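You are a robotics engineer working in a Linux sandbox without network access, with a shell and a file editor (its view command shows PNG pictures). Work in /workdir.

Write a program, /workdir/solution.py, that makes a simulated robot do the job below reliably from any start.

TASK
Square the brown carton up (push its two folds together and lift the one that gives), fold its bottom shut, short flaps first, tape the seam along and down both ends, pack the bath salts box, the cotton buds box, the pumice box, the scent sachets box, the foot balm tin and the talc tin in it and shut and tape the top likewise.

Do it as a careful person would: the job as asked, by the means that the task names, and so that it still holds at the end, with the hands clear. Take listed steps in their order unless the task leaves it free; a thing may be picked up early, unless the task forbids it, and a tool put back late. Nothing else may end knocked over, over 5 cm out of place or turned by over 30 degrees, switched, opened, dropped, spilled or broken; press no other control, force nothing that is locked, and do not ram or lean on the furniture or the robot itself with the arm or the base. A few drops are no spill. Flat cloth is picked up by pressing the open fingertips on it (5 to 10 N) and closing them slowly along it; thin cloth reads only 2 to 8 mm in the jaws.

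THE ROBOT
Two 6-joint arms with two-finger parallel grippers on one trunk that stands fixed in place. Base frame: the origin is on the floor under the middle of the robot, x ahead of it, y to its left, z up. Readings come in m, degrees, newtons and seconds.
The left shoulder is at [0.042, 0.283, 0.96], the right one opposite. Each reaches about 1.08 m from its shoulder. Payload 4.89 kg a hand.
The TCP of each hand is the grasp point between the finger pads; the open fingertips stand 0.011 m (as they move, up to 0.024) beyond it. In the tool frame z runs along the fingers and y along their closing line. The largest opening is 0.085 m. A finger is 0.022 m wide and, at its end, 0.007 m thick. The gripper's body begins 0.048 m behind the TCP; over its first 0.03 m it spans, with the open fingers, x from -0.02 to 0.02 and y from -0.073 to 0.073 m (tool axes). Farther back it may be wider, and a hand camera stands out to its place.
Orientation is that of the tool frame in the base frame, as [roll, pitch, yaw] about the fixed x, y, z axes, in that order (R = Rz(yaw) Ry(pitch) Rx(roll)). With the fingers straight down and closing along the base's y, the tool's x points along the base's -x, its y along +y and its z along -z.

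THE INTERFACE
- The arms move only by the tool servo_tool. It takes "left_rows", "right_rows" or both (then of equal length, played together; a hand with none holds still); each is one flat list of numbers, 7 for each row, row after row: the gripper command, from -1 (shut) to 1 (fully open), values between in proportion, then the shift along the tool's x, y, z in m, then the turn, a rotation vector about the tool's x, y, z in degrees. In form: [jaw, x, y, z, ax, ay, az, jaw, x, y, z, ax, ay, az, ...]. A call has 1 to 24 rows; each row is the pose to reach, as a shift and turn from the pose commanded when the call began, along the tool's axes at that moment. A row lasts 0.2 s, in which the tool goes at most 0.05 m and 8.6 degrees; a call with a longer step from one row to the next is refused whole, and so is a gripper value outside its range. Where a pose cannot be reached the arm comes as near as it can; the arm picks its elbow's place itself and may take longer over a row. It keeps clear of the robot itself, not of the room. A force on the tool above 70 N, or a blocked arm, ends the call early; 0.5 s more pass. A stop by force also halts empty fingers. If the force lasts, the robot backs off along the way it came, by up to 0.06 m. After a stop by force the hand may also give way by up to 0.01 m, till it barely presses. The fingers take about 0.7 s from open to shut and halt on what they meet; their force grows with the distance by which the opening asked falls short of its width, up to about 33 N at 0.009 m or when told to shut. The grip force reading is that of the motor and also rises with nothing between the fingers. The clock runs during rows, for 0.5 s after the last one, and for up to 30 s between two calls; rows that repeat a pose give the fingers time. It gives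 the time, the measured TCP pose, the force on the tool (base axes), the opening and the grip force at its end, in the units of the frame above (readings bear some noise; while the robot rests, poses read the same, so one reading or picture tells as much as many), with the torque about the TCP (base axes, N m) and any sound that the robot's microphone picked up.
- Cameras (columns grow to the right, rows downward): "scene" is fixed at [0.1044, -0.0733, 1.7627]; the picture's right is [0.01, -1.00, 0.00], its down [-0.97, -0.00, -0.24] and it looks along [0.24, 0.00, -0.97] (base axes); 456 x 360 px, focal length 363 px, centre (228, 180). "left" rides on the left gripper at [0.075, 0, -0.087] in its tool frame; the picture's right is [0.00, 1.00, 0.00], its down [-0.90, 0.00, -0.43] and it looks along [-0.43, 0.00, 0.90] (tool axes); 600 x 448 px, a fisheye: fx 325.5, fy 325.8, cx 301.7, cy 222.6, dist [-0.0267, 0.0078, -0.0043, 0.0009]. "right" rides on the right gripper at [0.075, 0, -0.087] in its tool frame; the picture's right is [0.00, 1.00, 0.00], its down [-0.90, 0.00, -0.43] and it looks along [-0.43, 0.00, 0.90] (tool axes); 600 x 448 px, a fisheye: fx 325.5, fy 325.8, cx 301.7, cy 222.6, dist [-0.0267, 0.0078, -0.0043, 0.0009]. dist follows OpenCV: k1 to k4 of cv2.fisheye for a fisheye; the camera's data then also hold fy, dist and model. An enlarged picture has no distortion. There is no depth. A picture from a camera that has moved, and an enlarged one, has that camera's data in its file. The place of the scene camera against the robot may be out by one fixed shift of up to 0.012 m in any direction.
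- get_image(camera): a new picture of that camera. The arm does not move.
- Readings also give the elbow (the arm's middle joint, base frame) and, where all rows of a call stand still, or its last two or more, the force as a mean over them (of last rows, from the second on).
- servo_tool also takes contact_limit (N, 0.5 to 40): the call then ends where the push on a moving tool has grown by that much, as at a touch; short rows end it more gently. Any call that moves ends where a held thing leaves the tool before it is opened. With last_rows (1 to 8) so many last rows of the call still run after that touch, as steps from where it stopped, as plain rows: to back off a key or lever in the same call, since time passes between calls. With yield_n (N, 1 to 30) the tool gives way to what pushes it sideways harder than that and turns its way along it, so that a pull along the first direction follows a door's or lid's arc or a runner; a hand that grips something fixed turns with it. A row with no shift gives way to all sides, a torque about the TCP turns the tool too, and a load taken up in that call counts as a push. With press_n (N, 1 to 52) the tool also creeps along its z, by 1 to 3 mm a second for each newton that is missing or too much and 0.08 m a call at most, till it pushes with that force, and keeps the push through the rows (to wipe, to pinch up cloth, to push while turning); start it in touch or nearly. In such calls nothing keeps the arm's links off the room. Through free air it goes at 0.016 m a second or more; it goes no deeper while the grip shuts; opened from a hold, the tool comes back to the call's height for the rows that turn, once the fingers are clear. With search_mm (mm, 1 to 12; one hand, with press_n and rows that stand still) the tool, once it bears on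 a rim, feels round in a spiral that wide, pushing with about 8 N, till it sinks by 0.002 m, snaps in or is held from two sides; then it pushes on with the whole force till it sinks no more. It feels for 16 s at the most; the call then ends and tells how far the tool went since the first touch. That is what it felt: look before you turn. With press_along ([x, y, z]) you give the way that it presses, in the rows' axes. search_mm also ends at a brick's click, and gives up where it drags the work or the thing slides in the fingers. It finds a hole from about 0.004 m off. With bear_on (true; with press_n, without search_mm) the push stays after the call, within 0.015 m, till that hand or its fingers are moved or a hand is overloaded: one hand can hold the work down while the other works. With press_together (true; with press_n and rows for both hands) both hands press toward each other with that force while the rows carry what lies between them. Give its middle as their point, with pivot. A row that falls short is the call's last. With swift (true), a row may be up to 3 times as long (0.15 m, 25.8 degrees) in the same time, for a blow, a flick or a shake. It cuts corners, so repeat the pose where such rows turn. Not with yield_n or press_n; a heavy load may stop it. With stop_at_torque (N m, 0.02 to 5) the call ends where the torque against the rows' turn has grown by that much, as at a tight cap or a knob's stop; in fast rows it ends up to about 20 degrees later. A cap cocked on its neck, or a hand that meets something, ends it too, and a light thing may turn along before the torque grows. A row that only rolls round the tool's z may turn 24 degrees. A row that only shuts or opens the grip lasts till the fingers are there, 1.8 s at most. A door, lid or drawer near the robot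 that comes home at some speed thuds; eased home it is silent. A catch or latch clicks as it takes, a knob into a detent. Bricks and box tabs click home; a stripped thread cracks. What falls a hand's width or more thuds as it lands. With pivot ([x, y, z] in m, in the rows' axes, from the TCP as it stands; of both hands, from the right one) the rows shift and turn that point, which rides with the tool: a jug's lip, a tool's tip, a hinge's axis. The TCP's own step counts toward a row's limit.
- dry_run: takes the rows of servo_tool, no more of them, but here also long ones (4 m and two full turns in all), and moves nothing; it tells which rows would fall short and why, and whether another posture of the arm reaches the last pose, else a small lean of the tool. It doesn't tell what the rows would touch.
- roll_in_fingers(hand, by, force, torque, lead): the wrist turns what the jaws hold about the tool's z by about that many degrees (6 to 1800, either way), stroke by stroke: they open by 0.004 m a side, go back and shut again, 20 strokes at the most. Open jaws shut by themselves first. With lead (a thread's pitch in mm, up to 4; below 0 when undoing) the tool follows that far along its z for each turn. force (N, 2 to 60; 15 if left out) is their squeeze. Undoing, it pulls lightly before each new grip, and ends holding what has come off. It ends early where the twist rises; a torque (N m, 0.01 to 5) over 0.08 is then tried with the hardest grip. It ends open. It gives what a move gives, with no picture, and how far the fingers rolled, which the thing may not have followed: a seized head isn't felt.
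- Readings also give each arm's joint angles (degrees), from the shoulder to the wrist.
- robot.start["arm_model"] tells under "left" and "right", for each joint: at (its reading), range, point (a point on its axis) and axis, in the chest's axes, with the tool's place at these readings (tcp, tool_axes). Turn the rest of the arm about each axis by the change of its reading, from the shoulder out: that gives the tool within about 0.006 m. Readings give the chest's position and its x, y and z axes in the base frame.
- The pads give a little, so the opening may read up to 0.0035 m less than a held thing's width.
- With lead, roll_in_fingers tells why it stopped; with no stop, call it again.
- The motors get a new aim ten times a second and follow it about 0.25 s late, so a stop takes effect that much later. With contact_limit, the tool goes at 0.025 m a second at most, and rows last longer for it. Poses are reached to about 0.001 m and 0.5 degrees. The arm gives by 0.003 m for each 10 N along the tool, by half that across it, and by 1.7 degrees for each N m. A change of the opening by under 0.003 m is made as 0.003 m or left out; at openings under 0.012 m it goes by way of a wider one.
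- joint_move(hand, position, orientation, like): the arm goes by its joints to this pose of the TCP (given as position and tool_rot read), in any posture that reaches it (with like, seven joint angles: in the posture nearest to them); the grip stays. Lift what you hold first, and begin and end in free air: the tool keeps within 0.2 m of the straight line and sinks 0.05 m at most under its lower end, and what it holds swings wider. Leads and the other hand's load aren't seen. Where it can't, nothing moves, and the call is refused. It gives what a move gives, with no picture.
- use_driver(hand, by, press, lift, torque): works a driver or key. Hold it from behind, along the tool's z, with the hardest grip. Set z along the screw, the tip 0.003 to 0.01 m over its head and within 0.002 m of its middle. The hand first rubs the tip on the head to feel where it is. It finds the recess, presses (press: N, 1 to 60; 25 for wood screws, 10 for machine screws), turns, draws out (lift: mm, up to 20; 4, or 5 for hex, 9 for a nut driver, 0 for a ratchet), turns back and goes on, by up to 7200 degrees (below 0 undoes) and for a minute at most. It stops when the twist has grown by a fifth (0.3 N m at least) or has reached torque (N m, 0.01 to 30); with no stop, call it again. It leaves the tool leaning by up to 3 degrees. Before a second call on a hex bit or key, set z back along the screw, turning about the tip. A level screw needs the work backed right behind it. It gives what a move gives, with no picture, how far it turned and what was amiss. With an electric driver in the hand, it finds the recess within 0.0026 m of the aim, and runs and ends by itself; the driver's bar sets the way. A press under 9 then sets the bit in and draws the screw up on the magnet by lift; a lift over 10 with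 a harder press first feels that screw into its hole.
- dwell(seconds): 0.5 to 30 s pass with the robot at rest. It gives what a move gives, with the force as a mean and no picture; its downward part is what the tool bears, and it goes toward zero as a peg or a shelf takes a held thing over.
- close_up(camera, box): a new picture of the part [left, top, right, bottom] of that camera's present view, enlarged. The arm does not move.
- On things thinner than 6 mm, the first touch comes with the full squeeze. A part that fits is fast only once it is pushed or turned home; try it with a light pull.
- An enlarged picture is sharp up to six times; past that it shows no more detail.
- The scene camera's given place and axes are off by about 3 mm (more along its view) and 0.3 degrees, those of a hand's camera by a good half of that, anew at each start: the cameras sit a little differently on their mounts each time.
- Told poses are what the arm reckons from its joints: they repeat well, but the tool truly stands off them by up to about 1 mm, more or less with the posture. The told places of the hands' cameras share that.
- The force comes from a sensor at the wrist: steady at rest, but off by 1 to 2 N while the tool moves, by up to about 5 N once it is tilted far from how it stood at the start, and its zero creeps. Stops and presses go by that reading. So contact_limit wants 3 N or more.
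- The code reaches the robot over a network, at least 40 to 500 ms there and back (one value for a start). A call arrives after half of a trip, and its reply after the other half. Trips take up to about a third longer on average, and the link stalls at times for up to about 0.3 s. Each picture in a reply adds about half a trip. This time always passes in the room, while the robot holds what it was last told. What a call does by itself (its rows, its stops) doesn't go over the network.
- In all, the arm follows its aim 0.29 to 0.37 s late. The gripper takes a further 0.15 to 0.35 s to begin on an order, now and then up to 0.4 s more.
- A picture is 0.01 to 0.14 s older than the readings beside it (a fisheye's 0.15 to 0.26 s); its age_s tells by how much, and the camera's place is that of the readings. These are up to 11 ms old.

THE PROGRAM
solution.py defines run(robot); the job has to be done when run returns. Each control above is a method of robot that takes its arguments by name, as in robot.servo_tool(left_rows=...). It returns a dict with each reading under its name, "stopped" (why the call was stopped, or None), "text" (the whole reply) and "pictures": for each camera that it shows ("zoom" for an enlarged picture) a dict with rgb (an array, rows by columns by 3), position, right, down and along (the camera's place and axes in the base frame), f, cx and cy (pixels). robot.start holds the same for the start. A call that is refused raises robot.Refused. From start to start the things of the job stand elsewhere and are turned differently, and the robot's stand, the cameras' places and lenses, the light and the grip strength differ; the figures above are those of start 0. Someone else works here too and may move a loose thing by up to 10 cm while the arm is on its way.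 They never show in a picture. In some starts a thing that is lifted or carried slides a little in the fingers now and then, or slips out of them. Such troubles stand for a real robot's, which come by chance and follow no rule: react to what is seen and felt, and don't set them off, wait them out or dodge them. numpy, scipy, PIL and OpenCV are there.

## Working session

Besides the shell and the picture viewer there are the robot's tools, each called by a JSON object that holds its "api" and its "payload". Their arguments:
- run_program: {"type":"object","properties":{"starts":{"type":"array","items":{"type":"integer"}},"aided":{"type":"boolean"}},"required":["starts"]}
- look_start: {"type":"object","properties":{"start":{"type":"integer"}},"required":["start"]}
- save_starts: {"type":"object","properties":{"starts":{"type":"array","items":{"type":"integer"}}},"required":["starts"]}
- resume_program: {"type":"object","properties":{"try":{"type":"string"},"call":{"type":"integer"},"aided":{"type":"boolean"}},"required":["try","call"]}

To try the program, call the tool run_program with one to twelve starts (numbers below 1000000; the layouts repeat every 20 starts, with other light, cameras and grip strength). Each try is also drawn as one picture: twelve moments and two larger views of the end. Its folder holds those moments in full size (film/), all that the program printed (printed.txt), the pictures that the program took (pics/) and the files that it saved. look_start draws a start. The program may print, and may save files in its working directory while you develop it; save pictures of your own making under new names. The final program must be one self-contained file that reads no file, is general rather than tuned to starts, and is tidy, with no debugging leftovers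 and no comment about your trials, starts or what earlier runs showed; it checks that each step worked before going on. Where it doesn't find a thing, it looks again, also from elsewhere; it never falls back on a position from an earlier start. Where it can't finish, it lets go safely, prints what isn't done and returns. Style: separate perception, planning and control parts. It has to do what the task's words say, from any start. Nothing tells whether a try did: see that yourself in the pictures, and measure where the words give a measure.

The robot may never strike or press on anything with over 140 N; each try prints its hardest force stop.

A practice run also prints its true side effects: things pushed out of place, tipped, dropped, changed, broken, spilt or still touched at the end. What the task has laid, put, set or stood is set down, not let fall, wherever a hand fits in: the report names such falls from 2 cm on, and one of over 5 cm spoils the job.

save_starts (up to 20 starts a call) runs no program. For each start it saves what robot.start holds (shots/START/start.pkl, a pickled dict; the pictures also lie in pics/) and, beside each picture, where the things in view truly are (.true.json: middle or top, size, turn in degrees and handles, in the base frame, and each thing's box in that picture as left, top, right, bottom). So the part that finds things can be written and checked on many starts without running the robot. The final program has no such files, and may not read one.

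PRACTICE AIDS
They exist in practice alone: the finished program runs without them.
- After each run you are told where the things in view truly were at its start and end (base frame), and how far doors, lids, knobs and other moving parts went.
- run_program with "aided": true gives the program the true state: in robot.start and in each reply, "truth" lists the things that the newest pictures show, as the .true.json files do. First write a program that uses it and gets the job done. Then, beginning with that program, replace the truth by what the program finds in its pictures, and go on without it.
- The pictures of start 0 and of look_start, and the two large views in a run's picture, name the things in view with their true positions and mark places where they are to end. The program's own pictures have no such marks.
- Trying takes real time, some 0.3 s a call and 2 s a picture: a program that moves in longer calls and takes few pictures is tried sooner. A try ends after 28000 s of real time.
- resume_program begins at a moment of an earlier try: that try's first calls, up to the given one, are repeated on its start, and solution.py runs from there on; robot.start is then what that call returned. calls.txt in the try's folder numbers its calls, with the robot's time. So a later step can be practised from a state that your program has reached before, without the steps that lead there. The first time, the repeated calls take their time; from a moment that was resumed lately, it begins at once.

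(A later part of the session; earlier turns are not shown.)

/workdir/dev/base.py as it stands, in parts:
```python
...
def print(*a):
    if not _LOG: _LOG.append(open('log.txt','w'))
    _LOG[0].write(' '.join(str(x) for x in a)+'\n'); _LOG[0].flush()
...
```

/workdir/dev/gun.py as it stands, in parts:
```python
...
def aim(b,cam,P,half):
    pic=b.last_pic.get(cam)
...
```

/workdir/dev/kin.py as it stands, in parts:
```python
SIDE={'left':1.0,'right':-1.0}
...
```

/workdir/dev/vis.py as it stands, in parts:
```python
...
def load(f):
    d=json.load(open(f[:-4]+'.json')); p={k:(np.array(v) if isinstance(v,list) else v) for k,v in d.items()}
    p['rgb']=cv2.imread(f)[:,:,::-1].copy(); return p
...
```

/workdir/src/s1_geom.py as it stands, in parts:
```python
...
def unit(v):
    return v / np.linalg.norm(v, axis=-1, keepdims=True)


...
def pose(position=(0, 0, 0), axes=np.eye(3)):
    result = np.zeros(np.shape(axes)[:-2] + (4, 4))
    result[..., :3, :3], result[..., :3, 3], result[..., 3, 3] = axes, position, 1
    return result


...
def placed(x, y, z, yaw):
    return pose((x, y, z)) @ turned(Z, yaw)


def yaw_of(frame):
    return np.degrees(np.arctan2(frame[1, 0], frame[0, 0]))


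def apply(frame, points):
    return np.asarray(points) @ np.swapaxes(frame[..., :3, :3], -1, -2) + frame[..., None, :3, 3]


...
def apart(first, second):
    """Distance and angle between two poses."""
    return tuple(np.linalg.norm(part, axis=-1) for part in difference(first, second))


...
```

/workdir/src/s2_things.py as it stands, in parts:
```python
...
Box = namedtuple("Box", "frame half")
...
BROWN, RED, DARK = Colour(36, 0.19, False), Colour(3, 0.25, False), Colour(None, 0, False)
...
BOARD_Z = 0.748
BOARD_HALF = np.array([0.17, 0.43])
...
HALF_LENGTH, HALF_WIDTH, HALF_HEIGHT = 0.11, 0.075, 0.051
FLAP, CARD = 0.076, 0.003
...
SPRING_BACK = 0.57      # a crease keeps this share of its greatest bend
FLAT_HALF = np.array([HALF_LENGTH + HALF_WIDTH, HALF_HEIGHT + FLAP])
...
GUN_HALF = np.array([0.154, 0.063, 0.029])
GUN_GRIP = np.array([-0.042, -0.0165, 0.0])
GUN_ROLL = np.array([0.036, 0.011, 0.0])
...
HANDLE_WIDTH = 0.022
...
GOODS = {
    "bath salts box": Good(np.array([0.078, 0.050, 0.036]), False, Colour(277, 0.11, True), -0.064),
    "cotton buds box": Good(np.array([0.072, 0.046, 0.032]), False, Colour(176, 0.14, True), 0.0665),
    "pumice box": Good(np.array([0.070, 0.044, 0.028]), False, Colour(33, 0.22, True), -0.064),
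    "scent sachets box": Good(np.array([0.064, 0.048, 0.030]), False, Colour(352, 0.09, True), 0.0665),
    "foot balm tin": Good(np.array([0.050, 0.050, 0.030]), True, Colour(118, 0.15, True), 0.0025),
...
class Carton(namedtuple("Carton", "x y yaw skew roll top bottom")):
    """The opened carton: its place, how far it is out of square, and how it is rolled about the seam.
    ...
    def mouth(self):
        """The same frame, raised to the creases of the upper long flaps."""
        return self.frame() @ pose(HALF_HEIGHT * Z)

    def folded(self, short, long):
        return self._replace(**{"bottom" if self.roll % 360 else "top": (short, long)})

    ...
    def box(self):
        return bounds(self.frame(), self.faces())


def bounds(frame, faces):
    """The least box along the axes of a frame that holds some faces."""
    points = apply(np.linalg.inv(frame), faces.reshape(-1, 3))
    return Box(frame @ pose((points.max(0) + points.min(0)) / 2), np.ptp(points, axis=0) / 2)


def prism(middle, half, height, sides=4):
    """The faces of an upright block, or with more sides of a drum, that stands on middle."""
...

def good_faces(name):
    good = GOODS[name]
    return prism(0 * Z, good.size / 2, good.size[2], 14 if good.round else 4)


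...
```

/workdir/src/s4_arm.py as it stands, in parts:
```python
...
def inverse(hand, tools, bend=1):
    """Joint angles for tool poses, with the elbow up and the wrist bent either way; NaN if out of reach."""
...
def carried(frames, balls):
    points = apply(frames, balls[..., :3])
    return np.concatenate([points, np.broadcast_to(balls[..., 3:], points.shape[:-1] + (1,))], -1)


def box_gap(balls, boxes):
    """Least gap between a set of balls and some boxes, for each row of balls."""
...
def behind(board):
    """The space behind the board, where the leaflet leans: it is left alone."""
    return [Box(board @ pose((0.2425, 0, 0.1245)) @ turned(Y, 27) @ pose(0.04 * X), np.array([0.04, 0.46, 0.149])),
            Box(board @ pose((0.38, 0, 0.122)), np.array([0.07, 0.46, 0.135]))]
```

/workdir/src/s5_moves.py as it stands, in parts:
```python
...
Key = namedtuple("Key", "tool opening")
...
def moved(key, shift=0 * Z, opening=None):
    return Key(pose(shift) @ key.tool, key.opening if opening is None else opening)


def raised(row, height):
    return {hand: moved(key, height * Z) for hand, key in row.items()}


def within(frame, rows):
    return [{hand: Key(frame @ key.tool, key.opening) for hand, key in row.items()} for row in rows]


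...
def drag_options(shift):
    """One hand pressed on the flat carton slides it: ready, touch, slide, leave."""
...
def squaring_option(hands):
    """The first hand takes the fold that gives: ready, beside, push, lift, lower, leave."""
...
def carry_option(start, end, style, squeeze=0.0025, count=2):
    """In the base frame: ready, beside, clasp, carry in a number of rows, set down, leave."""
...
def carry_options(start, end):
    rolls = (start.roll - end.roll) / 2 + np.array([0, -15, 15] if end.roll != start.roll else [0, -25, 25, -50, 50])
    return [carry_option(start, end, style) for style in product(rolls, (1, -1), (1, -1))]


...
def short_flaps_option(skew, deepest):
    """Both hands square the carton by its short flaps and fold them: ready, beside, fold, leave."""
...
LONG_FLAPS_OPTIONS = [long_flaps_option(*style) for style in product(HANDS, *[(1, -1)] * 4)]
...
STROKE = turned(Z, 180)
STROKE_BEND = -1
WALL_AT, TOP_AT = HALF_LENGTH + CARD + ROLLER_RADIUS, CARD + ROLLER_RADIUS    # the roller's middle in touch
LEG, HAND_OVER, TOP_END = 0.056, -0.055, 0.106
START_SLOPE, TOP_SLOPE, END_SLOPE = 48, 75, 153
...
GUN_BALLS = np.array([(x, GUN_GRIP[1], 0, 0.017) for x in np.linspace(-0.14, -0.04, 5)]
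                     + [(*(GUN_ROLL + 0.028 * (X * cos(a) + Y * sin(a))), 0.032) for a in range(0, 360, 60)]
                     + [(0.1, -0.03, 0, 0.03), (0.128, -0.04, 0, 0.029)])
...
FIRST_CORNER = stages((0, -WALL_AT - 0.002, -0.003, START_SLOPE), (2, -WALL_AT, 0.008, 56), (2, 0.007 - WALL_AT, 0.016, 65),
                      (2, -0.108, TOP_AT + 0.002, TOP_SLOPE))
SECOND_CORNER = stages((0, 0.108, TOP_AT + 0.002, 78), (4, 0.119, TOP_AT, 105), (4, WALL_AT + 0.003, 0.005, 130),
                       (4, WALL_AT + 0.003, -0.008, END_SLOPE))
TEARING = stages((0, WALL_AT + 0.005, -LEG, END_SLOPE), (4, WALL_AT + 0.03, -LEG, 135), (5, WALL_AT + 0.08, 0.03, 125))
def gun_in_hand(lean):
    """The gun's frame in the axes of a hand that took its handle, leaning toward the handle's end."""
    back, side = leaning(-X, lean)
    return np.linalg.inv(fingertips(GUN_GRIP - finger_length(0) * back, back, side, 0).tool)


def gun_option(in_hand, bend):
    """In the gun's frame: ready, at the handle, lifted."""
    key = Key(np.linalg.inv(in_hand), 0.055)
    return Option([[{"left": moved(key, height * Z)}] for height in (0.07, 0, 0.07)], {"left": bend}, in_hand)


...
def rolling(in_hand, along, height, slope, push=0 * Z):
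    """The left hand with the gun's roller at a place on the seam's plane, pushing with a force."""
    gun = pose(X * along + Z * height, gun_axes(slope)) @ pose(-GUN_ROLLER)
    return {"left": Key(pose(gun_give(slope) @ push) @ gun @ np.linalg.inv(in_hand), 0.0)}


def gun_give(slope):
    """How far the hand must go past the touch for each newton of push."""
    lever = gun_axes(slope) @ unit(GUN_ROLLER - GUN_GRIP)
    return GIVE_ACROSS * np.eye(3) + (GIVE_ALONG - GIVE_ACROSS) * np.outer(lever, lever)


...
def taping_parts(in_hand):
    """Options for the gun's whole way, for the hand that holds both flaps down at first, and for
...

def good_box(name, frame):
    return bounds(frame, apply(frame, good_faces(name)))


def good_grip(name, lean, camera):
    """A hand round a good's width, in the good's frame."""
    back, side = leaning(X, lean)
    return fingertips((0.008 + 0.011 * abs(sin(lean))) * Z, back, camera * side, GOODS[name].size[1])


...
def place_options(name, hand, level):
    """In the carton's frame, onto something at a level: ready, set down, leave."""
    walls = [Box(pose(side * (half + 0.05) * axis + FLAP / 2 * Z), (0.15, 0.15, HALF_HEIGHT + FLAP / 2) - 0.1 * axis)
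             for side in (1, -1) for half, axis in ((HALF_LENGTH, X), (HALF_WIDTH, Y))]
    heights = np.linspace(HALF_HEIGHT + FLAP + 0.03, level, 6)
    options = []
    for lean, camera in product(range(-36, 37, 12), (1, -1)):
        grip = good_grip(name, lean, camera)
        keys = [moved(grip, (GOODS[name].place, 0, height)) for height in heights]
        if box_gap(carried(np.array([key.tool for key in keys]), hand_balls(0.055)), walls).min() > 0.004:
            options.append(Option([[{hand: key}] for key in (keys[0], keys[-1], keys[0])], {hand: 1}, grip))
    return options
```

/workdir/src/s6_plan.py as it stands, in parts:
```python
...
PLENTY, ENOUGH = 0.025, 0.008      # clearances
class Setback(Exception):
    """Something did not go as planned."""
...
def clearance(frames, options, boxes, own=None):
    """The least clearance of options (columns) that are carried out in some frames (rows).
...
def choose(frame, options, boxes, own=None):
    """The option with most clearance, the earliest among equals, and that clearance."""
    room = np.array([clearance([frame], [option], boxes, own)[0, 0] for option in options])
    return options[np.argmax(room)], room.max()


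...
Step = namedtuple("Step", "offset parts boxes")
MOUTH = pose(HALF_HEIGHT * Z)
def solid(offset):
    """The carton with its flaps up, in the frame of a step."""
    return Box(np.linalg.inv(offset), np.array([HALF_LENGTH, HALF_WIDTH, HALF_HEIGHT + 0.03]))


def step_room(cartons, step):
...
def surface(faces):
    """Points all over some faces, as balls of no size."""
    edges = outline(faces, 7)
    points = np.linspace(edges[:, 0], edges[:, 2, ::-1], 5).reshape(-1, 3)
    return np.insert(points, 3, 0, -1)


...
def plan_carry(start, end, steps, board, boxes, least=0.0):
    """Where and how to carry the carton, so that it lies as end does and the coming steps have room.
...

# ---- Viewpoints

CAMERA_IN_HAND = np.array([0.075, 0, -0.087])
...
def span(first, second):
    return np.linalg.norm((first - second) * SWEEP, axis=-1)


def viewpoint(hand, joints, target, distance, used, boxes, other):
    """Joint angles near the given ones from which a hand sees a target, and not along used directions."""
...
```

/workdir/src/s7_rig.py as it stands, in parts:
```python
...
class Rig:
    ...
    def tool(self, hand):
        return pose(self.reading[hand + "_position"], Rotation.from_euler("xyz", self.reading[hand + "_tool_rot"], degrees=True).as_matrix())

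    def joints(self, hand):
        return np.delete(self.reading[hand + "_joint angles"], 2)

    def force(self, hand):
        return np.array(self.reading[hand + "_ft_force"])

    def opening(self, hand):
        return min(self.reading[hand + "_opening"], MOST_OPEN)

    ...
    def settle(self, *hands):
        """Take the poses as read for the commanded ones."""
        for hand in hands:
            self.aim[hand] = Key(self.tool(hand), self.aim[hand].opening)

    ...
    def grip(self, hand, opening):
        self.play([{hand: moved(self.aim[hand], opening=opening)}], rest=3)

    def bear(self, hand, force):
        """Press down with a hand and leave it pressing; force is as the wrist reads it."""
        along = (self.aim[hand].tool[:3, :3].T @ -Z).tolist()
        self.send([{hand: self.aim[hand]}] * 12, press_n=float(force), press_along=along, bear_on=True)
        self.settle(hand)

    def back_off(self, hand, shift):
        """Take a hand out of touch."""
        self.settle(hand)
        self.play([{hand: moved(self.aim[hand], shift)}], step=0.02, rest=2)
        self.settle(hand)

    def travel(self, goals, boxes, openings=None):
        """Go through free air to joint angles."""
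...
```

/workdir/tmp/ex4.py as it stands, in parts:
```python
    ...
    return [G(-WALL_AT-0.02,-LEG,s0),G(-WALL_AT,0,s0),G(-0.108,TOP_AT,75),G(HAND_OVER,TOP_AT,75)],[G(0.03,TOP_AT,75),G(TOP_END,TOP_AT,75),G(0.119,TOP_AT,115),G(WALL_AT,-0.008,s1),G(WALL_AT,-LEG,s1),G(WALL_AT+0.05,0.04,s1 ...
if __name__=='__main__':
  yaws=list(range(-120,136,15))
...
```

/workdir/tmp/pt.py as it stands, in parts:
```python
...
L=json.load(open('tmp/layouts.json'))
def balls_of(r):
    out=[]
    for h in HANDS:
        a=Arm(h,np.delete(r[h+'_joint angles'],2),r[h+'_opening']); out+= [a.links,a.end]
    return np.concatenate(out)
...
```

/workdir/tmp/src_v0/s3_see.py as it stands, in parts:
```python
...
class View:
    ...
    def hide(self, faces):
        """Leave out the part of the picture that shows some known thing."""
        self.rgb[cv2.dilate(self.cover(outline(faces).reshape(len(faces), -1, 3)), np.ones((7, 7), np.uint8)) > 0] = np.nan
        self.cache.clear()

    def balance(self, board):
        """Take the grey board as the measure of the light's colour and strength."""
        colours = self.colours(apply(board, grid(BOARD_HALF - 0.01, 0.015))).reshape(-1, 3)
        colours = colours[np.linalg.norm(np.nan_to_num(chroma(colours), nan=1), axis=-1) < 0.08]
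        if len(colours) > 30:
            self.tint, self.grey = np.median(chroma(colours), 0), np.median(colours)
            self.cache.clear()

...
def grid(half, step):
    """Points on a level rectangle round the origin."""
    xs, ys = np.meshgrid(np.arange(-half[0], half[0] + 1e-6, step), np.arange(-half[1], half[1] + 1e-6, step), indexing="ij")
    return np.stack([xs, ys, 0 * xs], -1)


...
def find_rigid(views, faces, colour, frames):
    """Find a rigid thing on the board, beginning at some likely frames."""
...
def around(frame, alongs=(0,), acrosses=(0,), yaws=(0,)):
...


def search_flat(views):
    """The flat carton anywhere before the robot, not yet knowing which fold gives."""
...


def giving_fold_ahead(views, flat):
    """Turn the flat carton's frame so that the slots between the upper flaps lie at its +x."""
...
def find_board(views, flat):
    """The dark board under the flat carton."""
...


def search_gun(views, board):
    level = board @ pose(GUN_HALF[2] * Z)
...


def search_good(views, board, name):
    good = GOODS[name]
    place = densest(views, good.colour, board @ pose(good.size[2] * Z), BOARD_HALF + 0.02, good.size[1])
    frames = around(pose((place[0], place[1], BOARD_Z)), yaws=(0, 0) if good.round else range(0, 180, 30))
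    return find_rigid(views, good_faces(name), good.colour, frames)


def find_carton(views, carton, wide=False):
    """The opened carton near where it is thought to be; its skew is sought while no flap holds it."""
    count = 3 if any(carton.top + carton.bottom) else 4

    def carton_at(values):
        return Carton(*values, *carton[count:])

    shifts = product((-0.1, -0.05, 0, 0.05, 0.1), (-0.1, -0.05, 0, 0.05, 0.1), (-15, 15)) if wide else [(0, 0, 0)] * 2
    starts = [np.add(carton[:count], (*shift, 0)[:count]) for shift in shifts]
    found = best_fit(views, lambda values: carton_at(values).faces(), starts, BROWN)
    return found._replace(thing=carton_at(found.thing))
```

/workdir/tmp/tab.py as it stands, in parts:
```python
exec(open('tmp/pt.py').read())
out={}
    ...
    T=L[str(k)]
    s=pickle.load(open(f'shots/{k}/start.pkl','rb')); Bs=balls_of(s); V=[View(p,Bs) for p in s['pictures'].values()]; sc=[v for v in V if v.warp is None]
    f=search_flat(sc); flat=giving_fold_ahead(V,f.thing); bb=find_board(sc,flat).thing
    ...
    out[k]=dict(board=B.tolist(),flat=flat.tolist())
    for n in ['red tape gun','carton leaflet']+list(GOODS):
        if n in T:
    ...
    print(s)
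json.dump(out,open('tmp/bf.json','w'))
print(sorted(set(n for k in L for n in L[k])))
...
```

```bash
cd /workdir && python3 - <<'EOF'
p='src/s2_things.py'; s=open(p).read()
a=s.index('def good_faces(name):')
s=s[:a]+'''# The rigid things: the faces by which each is seen, their colour, and the faces round all of it.
Rigid = namedtuple("Rigid", "faces colour hull")
FLAT, GUN = "flat carton", "tape gun"
BOARD_FACES = prism(0 * Z, BOARD_HALF, 0.0)
FLAT_FACES = prism(0 * Z, FLAT_HALF, 3 * CARD)
GUN_RED_FACES = np.concatenate([prism(np.array([-0.0895, GUN_GRIP[1], -0.013]), (0.063, 0.0105), 0.026),
                                prism(GUN_ROLL + 0.026 * Z, (0.037, 0.037), 0.0, 14)])
RIGID = {FLAT: Rigid(FLAT_FACES, BROWN, FLAT_FACES),
         GUN: Rigid(GUN_RED_FACES, RED, prism(-GUN_HALF[2] * Z, GUN_HALF, 2 * GUN_HALF[2])),
         **{name: Rigid(faces, good.colour, faces) for name, good in GOODS.items()
            for faces in [prism(0 * Z, good.size / 2, good.size[2], 14 if good.round else 4)]}}


def rigid_box(name, frame):
    return bounds(frame, apply(frame, RIGID[name].hull))


'''
open(p,'w').write(s)
p='src/s3_see.py'; s=open(p).read()
s=s.replace('find_rigid(views, good_faces(name), good.colour, frames)','find_rigid(views, RIGID[name].faces, good.colour, frames)')
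s=s.replace('''def find_carton(views''','''def search(views, board, name):
    if name == FLAT:
        return search_flat(views)
    return search_gun(views, board) if name == GUN else search_good(views, board, name)


def find_carton(views''')
open(p,'w').write(s)
p='src/s5_moves.py'; s=open(p).read()
s=s.replace('''def good_box(name, frame):
    return bounds(frame, apply(frame, good_faces(name)))


''','')
s=s.replace('''((HALF_LENGTH, X), (HALF_WIDTH, Y))]''','''((HALF_LENGTH - 0.004, X), (HALF_WIDTH, Y))]''')
s=s.replace("(2, -0.108, TOP_AT + 0.002, TOP_SLOPE))","(2, -TOP_END, TOP_AT + 0.003, TOP_SLOPE))")
s=s.replace('''(4, WALL_AT + 0.003, 0.005, 130),
                       (4, WALL_AT + 0.003, -0.008, END_SLOPE))''','''(4, WALL_AT + 0.005, 0.005, 130),
                       (4, WALL_AT + 0.005, -0.008, END_SLOPE))''')
open(p,'w').write(s)
p='src/s6_plan.py'; s=open(p).read()
s=s.replace('''# ---- Viewpoints
''','''def plan_drag(flat, option, board, boxes):
    """The shift, in the flat carton's frame, that gives the hands room to square it."""
    shifts = grid((0.09, 0.06), 0.01).reshape(-1, 3)
    frames, balls = flat @ pose(shifts, np.tile(np.eye(3), (len(shifts), 1, 1))), surface(FLAT_FACES)
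    over = (np.abs(apply(np.linalg.inv(board) @ frames, balls[:, :3])[..., :2]) - BOARD_HALF).max((1, 2))
    room = np.minimum(clearance(frames, [option], boxes)[:, 0], box_gap(carried(frames, balls), boxes))
    worth = np.minimum(room, ENOUGH + 0.004) - 0.02 * np.linalg.norm(shifts, axis=-1) - 0.2 * np.maximum(over, 0)
    return shifts[np.argmax(worth)]


def plan_gun_grip(gun, boxes):
    """How to take the gun: as upright as the arm's reach allows."""
    options = [gun_option(gun_in_hand(lean), bend) for lean in (0, 12, 24) for bend in (STROKE_BEND, -STROKE_BEND)]
    return options[np.argmax(np.minimum(clearance([gun], options, boxes)[0], 1.5 * ENOUGH))]


def plan_packing(name, good, carton, level, boxes):
    """The options for picking a good and for placing it, with one grip, and their clearance."""
    yaws, plans = range(0, 360, 20 if GOODS[name].round else 180), []
    for hand in HANDS:
        places = place_options(name, hand, level)
        picks = [pick_option(name, hand, place.style, yaw) for place in places for yaw in yaws]
        rooms = np.minimum(np.repeat(clearance([carton.frame()], places, boxes, solid(pose()))[0], len(yaws)),
                           clearance([good], picks, boxes + [carton.box()])[0])
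        for pick, place, room in zip(picks, (place for place in places for _ in yaws), rooms):
            effort = span(first_joints(pick, good)[hand], first_joints(place, carton.frame())[hand]) - pick.style.tool[2, 2] * -3
            plans.append((min(room, 0.015) - 0.001 * np.nan_to_num(effort), pick, place, room))
    return max(plans, key=lambda plan: plan[0])[1:]


def first_joints(option, frame):
    return {hand: inverse(hand, frame @ key.tool, option.bends[hand]) for hand, key in option.phases[0][0].items()}


# ---- Viewpoints
''').replace(" - pick.style.tool[2, 2] * -3"," + 3 * pick.style.tool[2, 2]")
open(p,'w').write(s)
EOF
cat > src/s8_job.py <<'EOF'
# ======================================================================================
# Control: looking
# ======================================================================================

CARTON = "carton"
SURE = 0.6      # support from which a thing counts as found


class Scene:
    """What is known of the things, and the looking that keeps it up to date."""

    def __init__(self, rig):
        self.rig, self.board, self.carton = rig, None, None
        self.frames = {}        # of the rigid things that lie on the board

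    def boxes(self, *without):
        if self.board is None:
            return [Box(pose((0.8, 0, BOARD_Z)), np.array([0.6, 1.0, 0.28]))]
        boxes = {name: rigid_box(name, frame) for name, frame in self.frames.items()}
        if self.carton:
            boxes[CARTON] = self.carton.box()
        return behind(self.board) + [box for name, box in boxes.items() if name not in without]

    def look(self, targets, distance, used):
        """Pictures of a point for each hand, from directions that are not yet in used."""
        goals = dict.fromkeys(HANDS, PARKED)
        for hand, target in targets.items():
            other = HANDS[hand == "left"]
            goals[hand], sight = viewpoint(hand, self.rig.joints(hand), target, distance, used, self.boxes(),
                                           Arm(other, goals[other][None], MOST_OPEN))
            used.append(sight)
        self.rig.travel(goals, self.boxes(), dict.fromkeys(targets, MOST_OPEN))
        return [self.rig.view(hand, self.board) for hand in targets]

    def survey(self):
        """Find the board and everything on it."""
        self.rig.play([{hand: moved(key, max(0.0, 1.12 - key.tool[2, 3]) * Z) for hand, key in self.rig.aim.items()}])
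        self.rig.travel(dict.fromkeys(HANDS, PARKED), self.boxes())
        overview = self.rig.view("scene", None)
        flat = search_flat([overview]).thing
        self.board = find_board([overview], flat).thing
        overview.balance(self.board)
        self.frames[FLAT] = flat
        ends, used = {hand: apply(self.board, [0.27 * SIDE[hand] * Y])[0] for hand in HANDS}, []
        views = self.look(ends, 0.42, used) + self.look(ends, 0.42, used)
        self.board = find_rigid(views, BOARD_FACES, DARK, around(self.board, acrosses=(-0.08, -0.04, 0, 0.04, 0.08))).thing
        for name in RIGID:
            found = search(views, self.board, name)
            self.frames[name] = found.thing
            if found.support < SURE:
                self.locate(name)
            if name not in GOODS:
                for view in views:
                    view.hide(apply(self.frames[name], RIGID[name].hull))

    def locate(self, name):
        """Find a rigid thing where it was last seen, or else anywhere on the board."""
        used = []
        for distance in (0.36, 0.45, 0.5):
            target = self.frames[name][:3, 3]
            hand = HANDS[apply(np.linalg.inv(self.board), [target])[0, 1] < 0]
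            if name == FLAT:
                views = self.look(dict.fromkeys(HANDS, target), distance + 0.06, used)
            else:
                views = self.look({hand: target}, distance, used) + self.look({hand: target}, distance, used)
            found = max(self.near(name, views), search(views, self.board, name), key=lambda found: found.merit)
            self.frames[name] = giving_fold_ahead(views, found.thing) if name == FLAT else found.thing
            if found.support > SURE:
                return
        raise Setback(f"the {name} is not to be seen")

    def near(self, name, views):
        return find_rigid(views, RIGID[name].faces, RIGID[name].colour, [self.frames[name]] * 2)

    def confirm(self, name, *hands):
        """Check from where the hands hover that a thing still lies there, and refine its place."""
        found = self.near(name, [self.rig.view(hand, self.board) for hand in hands])
        shift, angle = apart(self.frames[name], found.thing)
        if found.support < SURE or shift > 0.015:
            return False
        self.frames[name] = found.thing
        return True

    def locate_carton(self, *others):
        """Find the opened carton, which is as expected or else in one of the other states."""
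        used = []
        for wide in (False, True, True):
            views = self.look(dict.fromkeys(HANDS, self.carton.frame()[:3, 3]), 0.42 + 0.06 * wide, used)
            found = max((find_carton(views, carton, wide) for carton in (self.carton, *others)), key=lambda found: found.merit)
            if found.support > SURE:
                self.carton = found.thing
                return
        raise Setback("the carton is not to be seen as it should be")


# ======================================================================================
# Control: the job
# ======================================================================================

TRIES = 3
CLASP_FORCE, HOLD_FORCE, WALL_FORCE, TOP_FORCE, DRAG_FORCE = 15.0, 24.0, 5.5, 7.0, 7.0
AJAR = 90 * SPRING_BACK     # long flaps that were pressed shut and let go


class Job:
    def __init__(self, robot):
        self.rig = Rig(robot)
        self.scene = Scene(self.rig)
        self.gun_home = self.gun_grip = None
        self.packed = []
        self.set_down = None        # how to put back what a hand holds

    def run(self):
        scene = self.scene
        steps = [("find the things", self.survey), ("square the carton up", self.square),
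                 ("turn its bottom up", lambda: self.turn(180, self.closing_steps())),
                 ("fold the bottom's short flaps", self.fold_short_flaps), ("fold its long flaps", self.fold_long_flaps),
                 ("tape the bottom", self.tape),
                 ("turn the carton upright", lambda: self.turn(0, [self.packing_step()] + self.closing_steps())),
                 *[(f"pack the {name}", lambda name=name: self.pack(name)) for name in GOODS],
                 ("fold the top's short flaps", self.fold_short_flaps), ("fold its long flaps", self.fold_long_flaps),
                 ("tape the top", self.tape)]
        for index, (_, step) in enumerate(steps):
            trouble = self.attempt(step)
            if trouble:
                print(f"Stopped: {trouble}. Not done: " + "; ".join(title for title, _ in steps[index:]) + ".")
                break
        self.attempt(lambda: self.rig.travel(dict.fromkeys(HANDS, PARKED), scene.boxes()))

    def attempt(self, step):
        """Do a step, getting clear and looking anew after each setback. Gives the last trouble, if it failed."""
        trouble = None
        for _ in range(TRIES):
            try:
                if trouble and self.scene.carton:
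                    self.scene.locate_carton()
                return step()
            except (Setback, self.rig.robot.Refused) as setback:
                trouble = str(setback)
                self.get_clear()
        return trouble

    def get_clear(self):
        """Take the hands off the work and put back what they hold."""
        rig = self.rig
        try:
            rig.settle(*HANDS)
            rig.play([{hand: moved(key, opening=key.opening if rig.loads[hand] is not None else max(key.opening, 0.015))
                       for hand, key in rig.aim.items()}], rest=3)
            rig.play([{hand: moved(key, 0.1 * Z if rig.loads[hand] is not None else 0.05 * (Z - key.tool[:3, 2]))
                       for hand, key in rig.aim.items() if key.tool[2, 3] < BOARD_Z + 0.35}], step=0.015, rest=2)
            if self.set_down:
                self.set_down()
        except (Setback, rig.robot.Refused) as setback:
            print(f"While getting clear: {setback}")

    # ---- Common moves

    def pick_option(self, frame, options, own=None, without=()):
        option, room = choose(frame, options, self.scene.boxes(CARTON, *without), own)
        if room <= 0:
            raise Setback("the arms have no room")
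        return option

    def approach(self, option, frame):
        """Travel to an option's first row, with an idle hand out of the way. Gives its phases in the base frame."""
        openings = {hand: key.opening for hand, key in option.phases[0][0].items() if self.rig.loads[hand] is None}
        self.rig.travel({**dict.fromkeys(HANDS, PARKED), **first_joints(option, frame)}, self.scene.boxes(), openings)
        return [within(frame, phase) for phase in option.phases]

    def forces(self):
        return {hand: self.rig.force(hand) for hand in HANDS}

    def squeeze(self, free):
        """How hard the hands push toward each other, given what they read in free air."""
        inward = unit(self.rig.tool("right")[:3, 3] - self.rig.tool("left")[:3, 3])
        return np.mean([SIDE[hand] * (free[hand] - self.rig.force(hand)) @ inward for hand in HANDS])

    # ---- What the coming steps need

    def deepest_fold(self):
        """How far the short flaps can be bent in, so that they spring back no more than need be."""
        return 112 if self.packed else 142

    def closing_steps(self):
        boxes = self.scene.boxes(CARTON, *(GOODS if self.scene.carton.bottom[1] else ()))
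        return [Step(MOUTH, [[short_flaps_option(0, self.deepest_fold())]], boxes), Step(MOUTH, [LONG_FLAPS_OPTIONS], boxes),
                Step(MOUTH @ STROKE, taping_parts(self.gun_grip.style), boxes)]

    def packing_step(self):
        return Step(pose(), [place_options(name, "right", -HALF_HEIGHT) for name in list(GOODS)[-4:-1]], self.scene.boxes(CARTON))

    def make_way(self, steps):
        """Shift the carton if the first of the coming steps lacks room where it stands."""
        carton, scene = self.scene.carton, self.scene
        room = step_room([carton], steps[0])[0]
        if room < ENOUGH:
            plan = plan_carry(carton, carton, steps, scene.board, scene.boxes(CARTON), max(0.0, room + 0.003))
            if plan:
                self.carry(*plan)

    # ---- The steps

    def survey(self):
        self.scene.survey()
        self.gun_home = self.scene.frames[GUN]
        self.gun_grip = plan_gun_grip(self.gun_home, self.scene.boxes(GUN))

    def square(self):
        rig, scene = self.rig, self.scene
        if scene.carton:
            return
        for _ in range(TRIES):
            scene.locate(FLAT)
            flat = scene.frames[FLAT]
            gives_left = (np.linalg.inv(scene.board) @ flat)[1, 0] > 0
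            option = squaring_option(HANDS if gives_left else HANDS[::-1])
            shift = plan_drag(flat, option, scene.board, scene.boxes(FLAT))
            if not shift.any() or choose(flat, [option], scene.boxes(FLAT))[1] >= ENOUGH:
                break
            self.drag(shift)
        else:
            scene.locate(FLAT)
            flat = scene.frames[FLAT]
        _, beside, push, lift, lower, leave = self.approach(self.pick_option(flat, [option], without=[FLAT]), flat)
        rig.play([raised(beside[0], 0.015)], step=0.02)
        if rig.play(beside, step=0.004, rest=2, touch=6):
            raise Setback("something is in the way beside the carton")
        free = self.forces()
        rig.play(push, step=0.005, rest=2)
        if self.squeeze(free) < 3:
            raise Setback("the folds are not between the hands")
        rig.play(lift + lower)
        middle = apply(flat, [0.047 * X])[0]
        scene.carton = Carton(*middle[:2], yaw_of(flat) + 180 * gives_left, 22, -90 if gives_left else 90, (0, 0), (0, 0))
        del scene.frames[FLAT]
        rig.play(leave, step=0.012)
        try:
            scene.locate_carton()
        except Setback:
            scene.carton, scene.frames[FLAT] = None, flat
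            raise

    def drag(self, shift):
        rig, flat = self.rig, self.scene.frames[FLAT]
        option = self.pick_option(flat, drag_options(shift), without=[FLAT])
        self.approach(option, flat)
        hand, = option.bends
        free, touch = rig.force(hand), within(flat, option.phases[1])[0]
        rig.play([raised(touch, 0.008)], step=0.015)
        if not rig.play([raised(touch, -0.008)], step=0.002, touch=4):
            raise Setback("the flat carton is not felt")
        rig.bear(hand, DRAG_FORCE + free[2])
        depth = 0.0003 * DRAG_FORCE * Z
        rig.play([{hand: moved(rig.aim[hand], flat[:3, :3] @ shift + 0 * depth)}], step=0.006, rest=1)
        self.scene.frames[FLAT] = flat @ pose(shift)
        rig.back_off(hand, 0.04 * Z)

    def turn(self, roll, steps):
        """Roll the carton about its seam, a quarter at a time, toward a place that suits the coming steps."""
        scene = self.scene
        for _ in range(4):
            carton = scene.carton
            missing = (roll - carton.roll) % 360
            if not missing:
                return
            for sense in {90: (90,), 180: (90, -90), 270: (-90,)}[missing]:
                end = carton._replace(roll=carton.roll + sense)
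                further = carry_options(end, end._replace(roll=end.roll + sense))
                coming = [Step(np.linalg.inv(end.frame()), [further], scene.boxes(CARTON))] if missing == 180 else steps
                plan = plan_carry(carton, end, coming, scene.board, scene.boxes(CARTON))
                if plan:
                    self.carry(*plan)
                    break
            else:
                raise Setback("there is no room to turn the carton")
        raise Setback("the carton does not stay turned")

    def carry(self, end, style):
        rig, scene, start = self.rig, self.scene, self.scene.carton
        count = int(max(abs(end.roll - start.roll) / 5, *np.divide(apart(start.frame(), end.frame()), (0.012, 4)))) + 1
        rig.play(self.approach(carry_option(start, end, style), pose())[1], step=0.02, rest=2)
        free, squeeze = self.forces(), 0.002
        for _ in range(4):
            _, _, hold, carry, lower, leave = carry_option(start, end, style, squeeze, count).phases
            rig.play(hold, step=0.005, rest=2)
            missing = CLASP_FORCE - self.squeeze(free)
            if abs(missing) < 3:
                break
            squeeze += 0.0002 * missing
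        else:
            raise Setback("the carton is not between the hands")
        rig.play(carry)
        rig.play(lower, step=0.002)
        scene.carton = end
        rig.play(leave[:1], step=0.006)
        rig.play(leave[1:])
        scene.locate_carton(end._replace(roll=start.roll))

    def fold_short_flaps(self):
        rig, scene = self.rig, self.scene
        self.make_way(self.closing_steps())
        carton, deepest = scene.carton, self.deepest_fold()
        option = short_flaps_option(-carton.skew if carton.roll % 360 else carton.skew, deepest)
        _, beside, fold, leave = self.approach(self.pick_option(carton.mouth(), [option]), carton.mouth())
        rig.play(beside, step=0.02)
        if rig.play(fold, touch=30):
            raise Setback("the short flaps jam")
        rig.play(leave)
        scene.carton = carton.folded(deepest * SPRING_BACK, 0)._replace(skew=0)
        scene.locate_carton(carton)
        if not scene.carton.upper()[0]:
            raise Setback("the short flaps stand up again")

    def fold_long_flaps(self):
        rig, scene = self.rig, self.scene
        self.make_way(self.closing_steps()[1:])
        carton = scene.carton
        option = self.pick_option(carton.mouth(), LONG_FLAPS_OPTIONS, solid(MOUTH))
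        _, keep, pinch, fold, cross, push, let_go, press, leave = self.approach(option, carton.mouth())
        rig.play(keep, step=0.012)
        rig.play(pinch, rest=4)
        for rows, step, touch in ((fold, 0.01, 30), (cross, 0.02, None), (push, 0.01, 30), (let_go, 0.02, None), (press, 0.01, 35)):
            if rig.play(rows, step, touch=touch):
                raise Setback("the long flaps jam")
        rig.play(leave, step=0.012)
        scene.carton = carton.folded(85, AJAR)
        scene.locate_carton(carton)
        if not scene.carton.upper()[1]:
            raise Setback("the long flaps stand up again")

    def tape(self):
        scene = self.scene
        self.make_way(self.closing_steps()[2:])
        frame = scene.carton.mouth() @ STROKE
        _, holders, braces = taping_parts(self.gun_grip.style)
        holder, brace = (self.pick_option(frame, options, solid(MOUTH), [GUN]) for options in (holders, braces))
        self.take_gun()
        ajar = scene.carton
        self.lay_strip(frame, holder, brace)
        self.put_gun_back()
        scene.locate_carton(ajar)

    def take_gun(self):
        rig, scene = self.rig, self.scene
        scene.locate(GUN)
        self.approach(self.gun_grip, scene.frames[GUN])
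        if not scene.confirm(GUN, "left"):
            raise Setback("the gun has moved")
        _, at, lifted = (within(scene.frames[GUN], phase) for phase in self.gun_grip.phases)
        rig.play([raised(at[0], 0.03)], step=0.02)
        if rig.play(at, step=0.005, touch=8):
            raise Setback("something is in the way at the gun's handle")
        rig.grip("left", 0.0)
        if abs(rig.opening("left") - HANDLE_WIDTH) > 0.003:
            rig.grip("left", 0.055)
            raise Setback("the handle is not in the fingers")
        self.gun_home = scene.frames.pop(GUN)
        rig.loads["left"], self.set_down = carried(self.gun_grip.style, GUN_BALLS), self.put_gun_back
        rig.play([{"left": moved(lifted[0]["left"], opening=0.0)}], step=0.015)

    def put_gun_back(self):
        self.put_down("left", self.approach(self.gun_grip, self.gun_home), 0.055)
        self.scene.frames[GUN] = self.gun_home

    def put_down(self, hand, phases, opening):
        """Lower what a hand holds till it is felt to stand, let go and leave."""
        rig, held = self.rig, self.rig.aim[hand].opening
        _, [down], [leave] = phases
        rig.play([{hand: moved(down[hand], 0.012 * Z, held)}], step=0.02, rest=1)
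        rig.play([{hand: moved(down[hand], -0.012 * Z, held)}], step=0.002, touch=3.5)
        rig.loads[hand] = self.set_down = None
        rig.grip(hand, opening)
        rig.play([{hand: moved(leave[hand], opening=opening)}], step=0.02)

    def hold_down(self, key):
        """Bring the right hand down on the flaps and leave it pressing."""
        free = self.rig.force("right")
        if self.rig.play([{"right": key}], step=0.012, touch=35):
            raise Setback("the flaps do not go down")
        self.rig.bear("right", HOLD_FORCE + free[2])

    def lay_strip(self, frame, holder, brace):
        """One strip, from low on the first end wall over the seam and down the other end wall."""
        rig, in_hand = self.rig, self.gun_grip.style

        def roll(places, offset, push=0 * Z, rest=0):
            rig.play(within(frame @ pose(offset), [rolling(in_hand, *place, push) for place in places]), 0.01, rest)
            if rig.opening("left") > HANDLE_WIDTH + 0.0015:
                raise Setback("the gun turns in the fingers")

        def press(place, offset, push):
            """Feel for the face at place; gives how far it lies from where it was thought to be."""
            way, force = unit(push), np.linalg.norm(push)
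            offset = offset - 0.003 * way
            roll([place], offset - 0.002 * way, rest=3)
            free = rig.force("left")
            for _ in range(7):
                roll([place], offset, push, rest=3)
                missing = force - (free - rig.force("left")) @ frame[:3, :3] @ way
                if abs(missing) < 1:
                    return offset
                offset = offset + way * np.clip(missing * way @ gun_give(place[2]) @ way, -0.003, 0.003)
            raise Setback("the roller does not meet the carton")

        self.hold_down(self.approach(holder, frame)[1][0]["right"])
        offset = press((-WALL_AT, -LEG, START_SLOPE), 0 * Z, WALL_FORCE * X)
        roll([(-WALL_AT, -0.005, START_SLOPE)], offset, WALL_FORCE * X)
        roll(FIRST_CORNER, offset)
        offset = press((-TOP_END, TOP_AT, TOP_SLOPE), offset, -TOP_FORCE * Z)
        roll([(HAND_OVER, TOP_AT, TOP_SLOPE)], offset, -TOP_FORCE * Z)
        self.scene.carton = self.scene.carton.folded(90, 90)
        rig.back_off("right", 0.06 * Z)
        ready = moved(brace.style, 0.05 * Z)
        rig.travel({"right": inverse("right", frame @ ready.tool, brace.bends["right"])}, self.scene.boxes(), {"right": ready.opening})
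        self.hold_down(Key(frame @ brace.style.tool, brace.style.opening))
        roll([(HAND_OVER, TOP_AT, TOP_SLOPE), (TOP_END, TOP_AT, TOP_SLOPE)], offset, -TOP_FORCE * Z)
        roll(SECOND_CORNER, offset)
        offset = press((WALL_AT, -0.008, END_SLOPE), offset * X, -WALL_FORCE * X)
        roll([(WALL_AT, -LEG, END_SLOPE)], offset, -WALL_FORCE * X)
        roll(TEARING, offset)
        rig.back_off("right", 0.05 * Z)

    def pack(self, name):
        rig, scene, good = self.rig, self.scene, GOODS[name]
        self.make_way([self.packing_step()])
        level = 2 * CARD - scene.carton.height() + sum(GOODS[other].size[2] for other in self.packed if GOODS[other].place == good.place)
        for _ in range(TRIES):
            pick, place, room = plan_packing(name, scene.frames[name], scene.carton, level, scene.boxes(CARTON, name))
            if room <= 0:
                raise Setback(f"there is no room to take the {name}")
            hand, = pick.bends
            self.approach(pick, scene.frames[name])
            if scene.confirm(name, hand):
                break
            scene.locate(name)
        else:
            raise Setback(f"the {name} does not stay in its place")
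        home = scene.frames[name]
        ready, at, lifted = (within(home, phase) for phase in pick.phases)
        rig.play(ready + [raised(at[0], good.size[2])], step=0.02)
        if rig.play(at, step=0.005, touch=6):
            raise Setback(f"something is in the way at the {name}")
        held = good.size[1] - 0.005
        rig.grip(hand, held)
        del scene.frames[name]
        rig.loads[hand] = carried(np.linalg.inv(pick.style.tool), good_balls(name))
        rig.play([{hand: moved(lifted[0][hand], opening=held)}], step=0.015)
        self.put_down(hand, self.approach(place, scene.carton.frame()), good.size[1] + 0.008)
        self.packed.append(name)


def run(robot):
    Job(robot).run()
EOF
python3 - <<'EOF'
p='/workdir/src/s2_things.py'; s=open(p).read()
s=s.replace('''    def folded(self, short, long):''','''    def upper(self):
        return self.bottom if self.roll % 360 else self.top

    def folded(self, short, long):''')
open(p,'w').write(s)
p='/workdir/src/s5_moves.py'; s=open(p).read()
s=s.replace('''def good_grip(''','''def good_balls(name):
    length, width, height = GOODS[name].size
    return np.array([(x * (length - height) / 2, y * (width - height) / 2, height / 2, 0.7 * height) for x in (1, -1) for y in (1, -1)])


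def good_grip(''')
open(p,'w').write(s)
EOF
cat > tmp/fake.py <<'EOF'
"""Kinematics-only dry run of the job's planning with perfect perception."""
exec(open('tmp/pt.py').read())
import sys,traceback
BF=json.load(open('tmp/bf.json'))
def layout(k):
    T=L[str(k)]; B=np.array(BF[str(k)]['board']); fr={FLAT:np.array(BF[str(k)]['flat'])}
    if k in (6,10): B=placed(0.672,0.099,BOARD_Z,-45)
    fr[GUN]=placed(*T['red tape gun']['centre'],T['red tape gun']['yaw']) if 'red tape gun' in T else B@placed(0.002,0.327,0.029,-2)
    for n in GOODS: fr[n]=placed(*T[n]['centre'][:2],BOARD_Z,T[n]['yaw'])
    return B,fr
class Fake:
    class Refused(Exception): pass
    def __init__(s,k):
        s.start=pickle.load(open(f'shots/{k}/start.pkl','rb')); s.t=0; s.calls=0
        s.q={h:np.delete(s.start[h+'_joint angles'],2) for h in HANDS}; s.T={h:pose(s.start[h+'_position'],Rotation.from_euler('xyz',s.start[h+'_tool_rot'],degrees=True).as_matrix()) for h in HANDS}; s.o=dict.fromkeys(HANDS,0.085); s.worst=1
    def servo_tool(s,**kw):
        rows={h:np.reshape(kw[h+'_rows'],(-1,7)) for h in HANDS if h+'_rows' in kw}; s.calls+=1
        for h,R in rows.items():
            assert len(R)<=24; T0=s.T[h]
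            for r in R:
                T=T0@pose(r[1:4],Rotation.from_rotvec(r[4:],degrees=True).as_matrix()); d,a=apart(s.T[h],T); assert d<0.05 and a<8.6,(d,a); assert -1<=r[0]<=1
                c=[inverse(h,T,b) for b in(1,-1)]; q=min(c,key=lambda q:np.nan_to_num(np.abs(q-s.q[h]).max(),nan=999))
                if not np.abs(q-s.q[h]).max()<40: print('   JUMP',h,s.q[h],q)
                if np.isfinite(q).all(): s.q[h]=q
                s.T[h]=T; s.o[h]=(r[0]+1)*0.0425
        s.t+=0.2*len(R)+0.8
        r=dict(stopped=None,text='')
        for h in HANDS:
            r.update({h+'_position':s.T[h][:3,3],h+'_tool_rot':Rotation.from_matrix(s.T[h][:3,:3]).as_euler('xyz',degrees=True),h+'_joint angles':np.insert(s.q[h],2,0),h+'_opening':max(s.o[h],HANDLE_WIDTH if h=='left' else 0),h+'_ft_force':[0,0,0]})
        return r
def dry(k,verbose=True):
    B,fr=layout(k); fake=Fake(k); job=Job(fake); sc=job.scene; rig=job.rig; T0=time.time()
    def say(*a):
        if verbose: print('  %5.0f %4.0f'%(fake.t,time.time()-T0),*a,flush=True)
    rig.view=lambda *a:None
    def survey():
        rig.play([{hand: moved(key, max(0.0, 1.12 - key.tool[2, 3]) * Z) for hand, key in rig.aim.items()}]); rig.travel(dict.fromkeys(HANDS,PARKED),sc.boxes()); sc.board=B; sc.frames[FLAT]=fr[FLAT]
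        ends,used={hand: apply(B,[0.27*SIDE[hand]*Y])[0] for hand in HANDS},[]; sc.look(ends,0.42,used); sc.look(ends,0.42,used); sc.frames.update(fr)
    sc.survey=survey
    sc.locate=lambda n:sc.look(dict.fromkeys(HANDS if n==FLAT else ['left' if n==GUN else 'right'],sc.frames[n][:3,3]),0.4,[])
    sc.confirm=lambda *a:True
    sc.locate_carton=lambda *a:sc.look(dict.fromkeys(HANDS,sc.carton.frame()[:3,3]),0.42,[])
    job.squeeze=lambda f:15
    play=rig.play
    def fplay(rows,step=ROW_SHIFT,rest=0,touch=None):
        play(rows,step,rest,touch); return touch==4
    rig.play=fplay
    rig.force=lambda h,c=[0]:np.zeros(3)
    def lay(frame,holder,brace):
        job.hold_down(job.approach(holder,frame)[1][0]['right']); ih=job.gun_grip.style; G=lambda P:rig.play(within(frame,[rolling(ih,*p) for p in P]),0.01)
        G([(-WALL_AT,-LEG,START_SLOPE)]+FIRST_CORNER+[(HAND_OVER,TOP_AT,TOP_SLOPE)]); sc.carton=sc.carton.folded(90,90); rig.back_off('right',0.06*Z); ready=moved(brace.style,0.05*Z)
        rig.travel({"right": inverse("right", frame @ ready.tool, brace.bends["right"])}, sc.boxes(), {"right": ready.opening}); job.hold_down(Key(frame@brace.style.tool,0.021)); G(SECOND_CORNER+TEARING); rig.back_off('right',0.05*Z)
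    job.lay_strip=lay
    carry=job.carry
    def fcarry(end,style):
        f=np.linalg.inv(B)@end.frame(); say('carry roll',end.roll,'to %.0f %.0f %.0f'%(f[0,3]*1e3,f[1,3]*1e3,yaw_of(f)),style,'room %.0f'%(1e3*clearance([pose()],[carry_option(sc.carton,end,style)],sc.boxes(CARTON))[0,0])); carry(end,style)
    job.carry=fcarry
    drag=job.drag
    def fdrag(s): say('drag',s); drag(s)
    job.drag=fdrag
    po=job.pick_option
    def fpo(frame,options,own=None,without=()):
        o,r=choose(frame,options,sc.boxes(CARTON,*without),own); say(sys._getframe(1).f_code.co_name,'room %.0f'%(r*1e3),options.index(o) if len(options)==1 else [i for i,x in enumerate(options) if x is o],o.bends); return po(frame,options,own,without)
    job.pick_option=fpo
    global plan_packing
    pp=plan_packing
    def fpp(name,*a):
        r=pp(name,*a); say('pack',name,list(r[0].bends),'room %.0f'%(r[2]*1e3),'lean %.0f'%np.degrees(np.arcsin(-r[0].style.tool[0,2]))); return r
    plan_packing=fpp
    gc=job.get_clear
    def fgc(): say('SETBACK',traceback.format_exc().splitlines()[-1],[f.name for f in traceback.extract_tb(sys.exc_info()[2])][1:]); gc()
    job.get_clear=fgc
    job.run(); plan_packing=pp
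    print(k,'sim %.0f s, %d calls, cpu %.0f s; gun lean %.0f bend %d'%(fake.t,fake.calls,time.time()-T0,np.degrees(np.arccos(abs(job.gun_grip.style[2,2]))),job.gun_grip.bends['left']),flush=True)
if __name__=='__main__':
    for k in sys.argv[1:]: print('start',k); dry(int(k))
EOF
export OMP_NUM_THREADS=1 OPENBLAS_NUM_THREADS=1; timeout 550 python3 tmp/fake.py 5
```

```text
start 5
     22    0 drag [0.02 0.   0.  ]
     22    0 drag room 25 [0] {'left': 1}
     43    1 square room 15 0 {'left': 1, 'right': 1}
     76   14 carry roll -180 to -60 -40 -110 (np.float64(30.0), 1, 1) room 9
    101   15 fold_short_flaps room 25 0 {'left': 1, 'right': 1}
    121   15 fold_long_flaps room 25 [21] {'right': -1, 'left': 1}
    168   20 carry roll -180 to 30 -80 -130 (np.float64(25.0), -1, 1) room 25
    193   20 <genexpr> room 25 [18] {'left': -1, 'right': 1}
    193   21 <genexpr> room 25 [4] {'left': -1, 'right': 1}
    309   25 carry roll -270 to 60 -40 -90 (np.float64(45.0), -1, 1) room 21
    335   34 carry roll -360 to -60 -40 -110 (np.float64(60.0), -1, 1) room 13
    357   34 pack bath salts box ['right'] room 25 lean 12
    383   34 pack cotton buds box ['right'] room 25 lean -12
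    412   35 pack pumice box ['right'] room 2 lean 36
    445   35 pack scent sachets box ['left'] room -6 lean -24
    445   35 SETBACK Setback: there is no room to take the scent sachets box ['<lambda>', 'pack']
    452   35 pack scent sachets box ['left'] room -6 lean -24
    452   35 SETBACK Setback: there is no room to take the scent sachets box ['<lambda>', 'pack']
    458   35 pack scent sachets box ['left'] room -6 lean -24
    458   35 SETBACK Setback: there is no room to take the scent sachets box ['<lambda>', 'pack']
Stopped: there is no room to take the scent sachets box. Not done: pack the scent sachets box; pack the foot balm tin; pack the talc tin; fold the top's short flaps; fold its long flaps; tape the top.
5 sim 466 s, 154 calls, cpu 35 s; gun lean 0 bend -1
```

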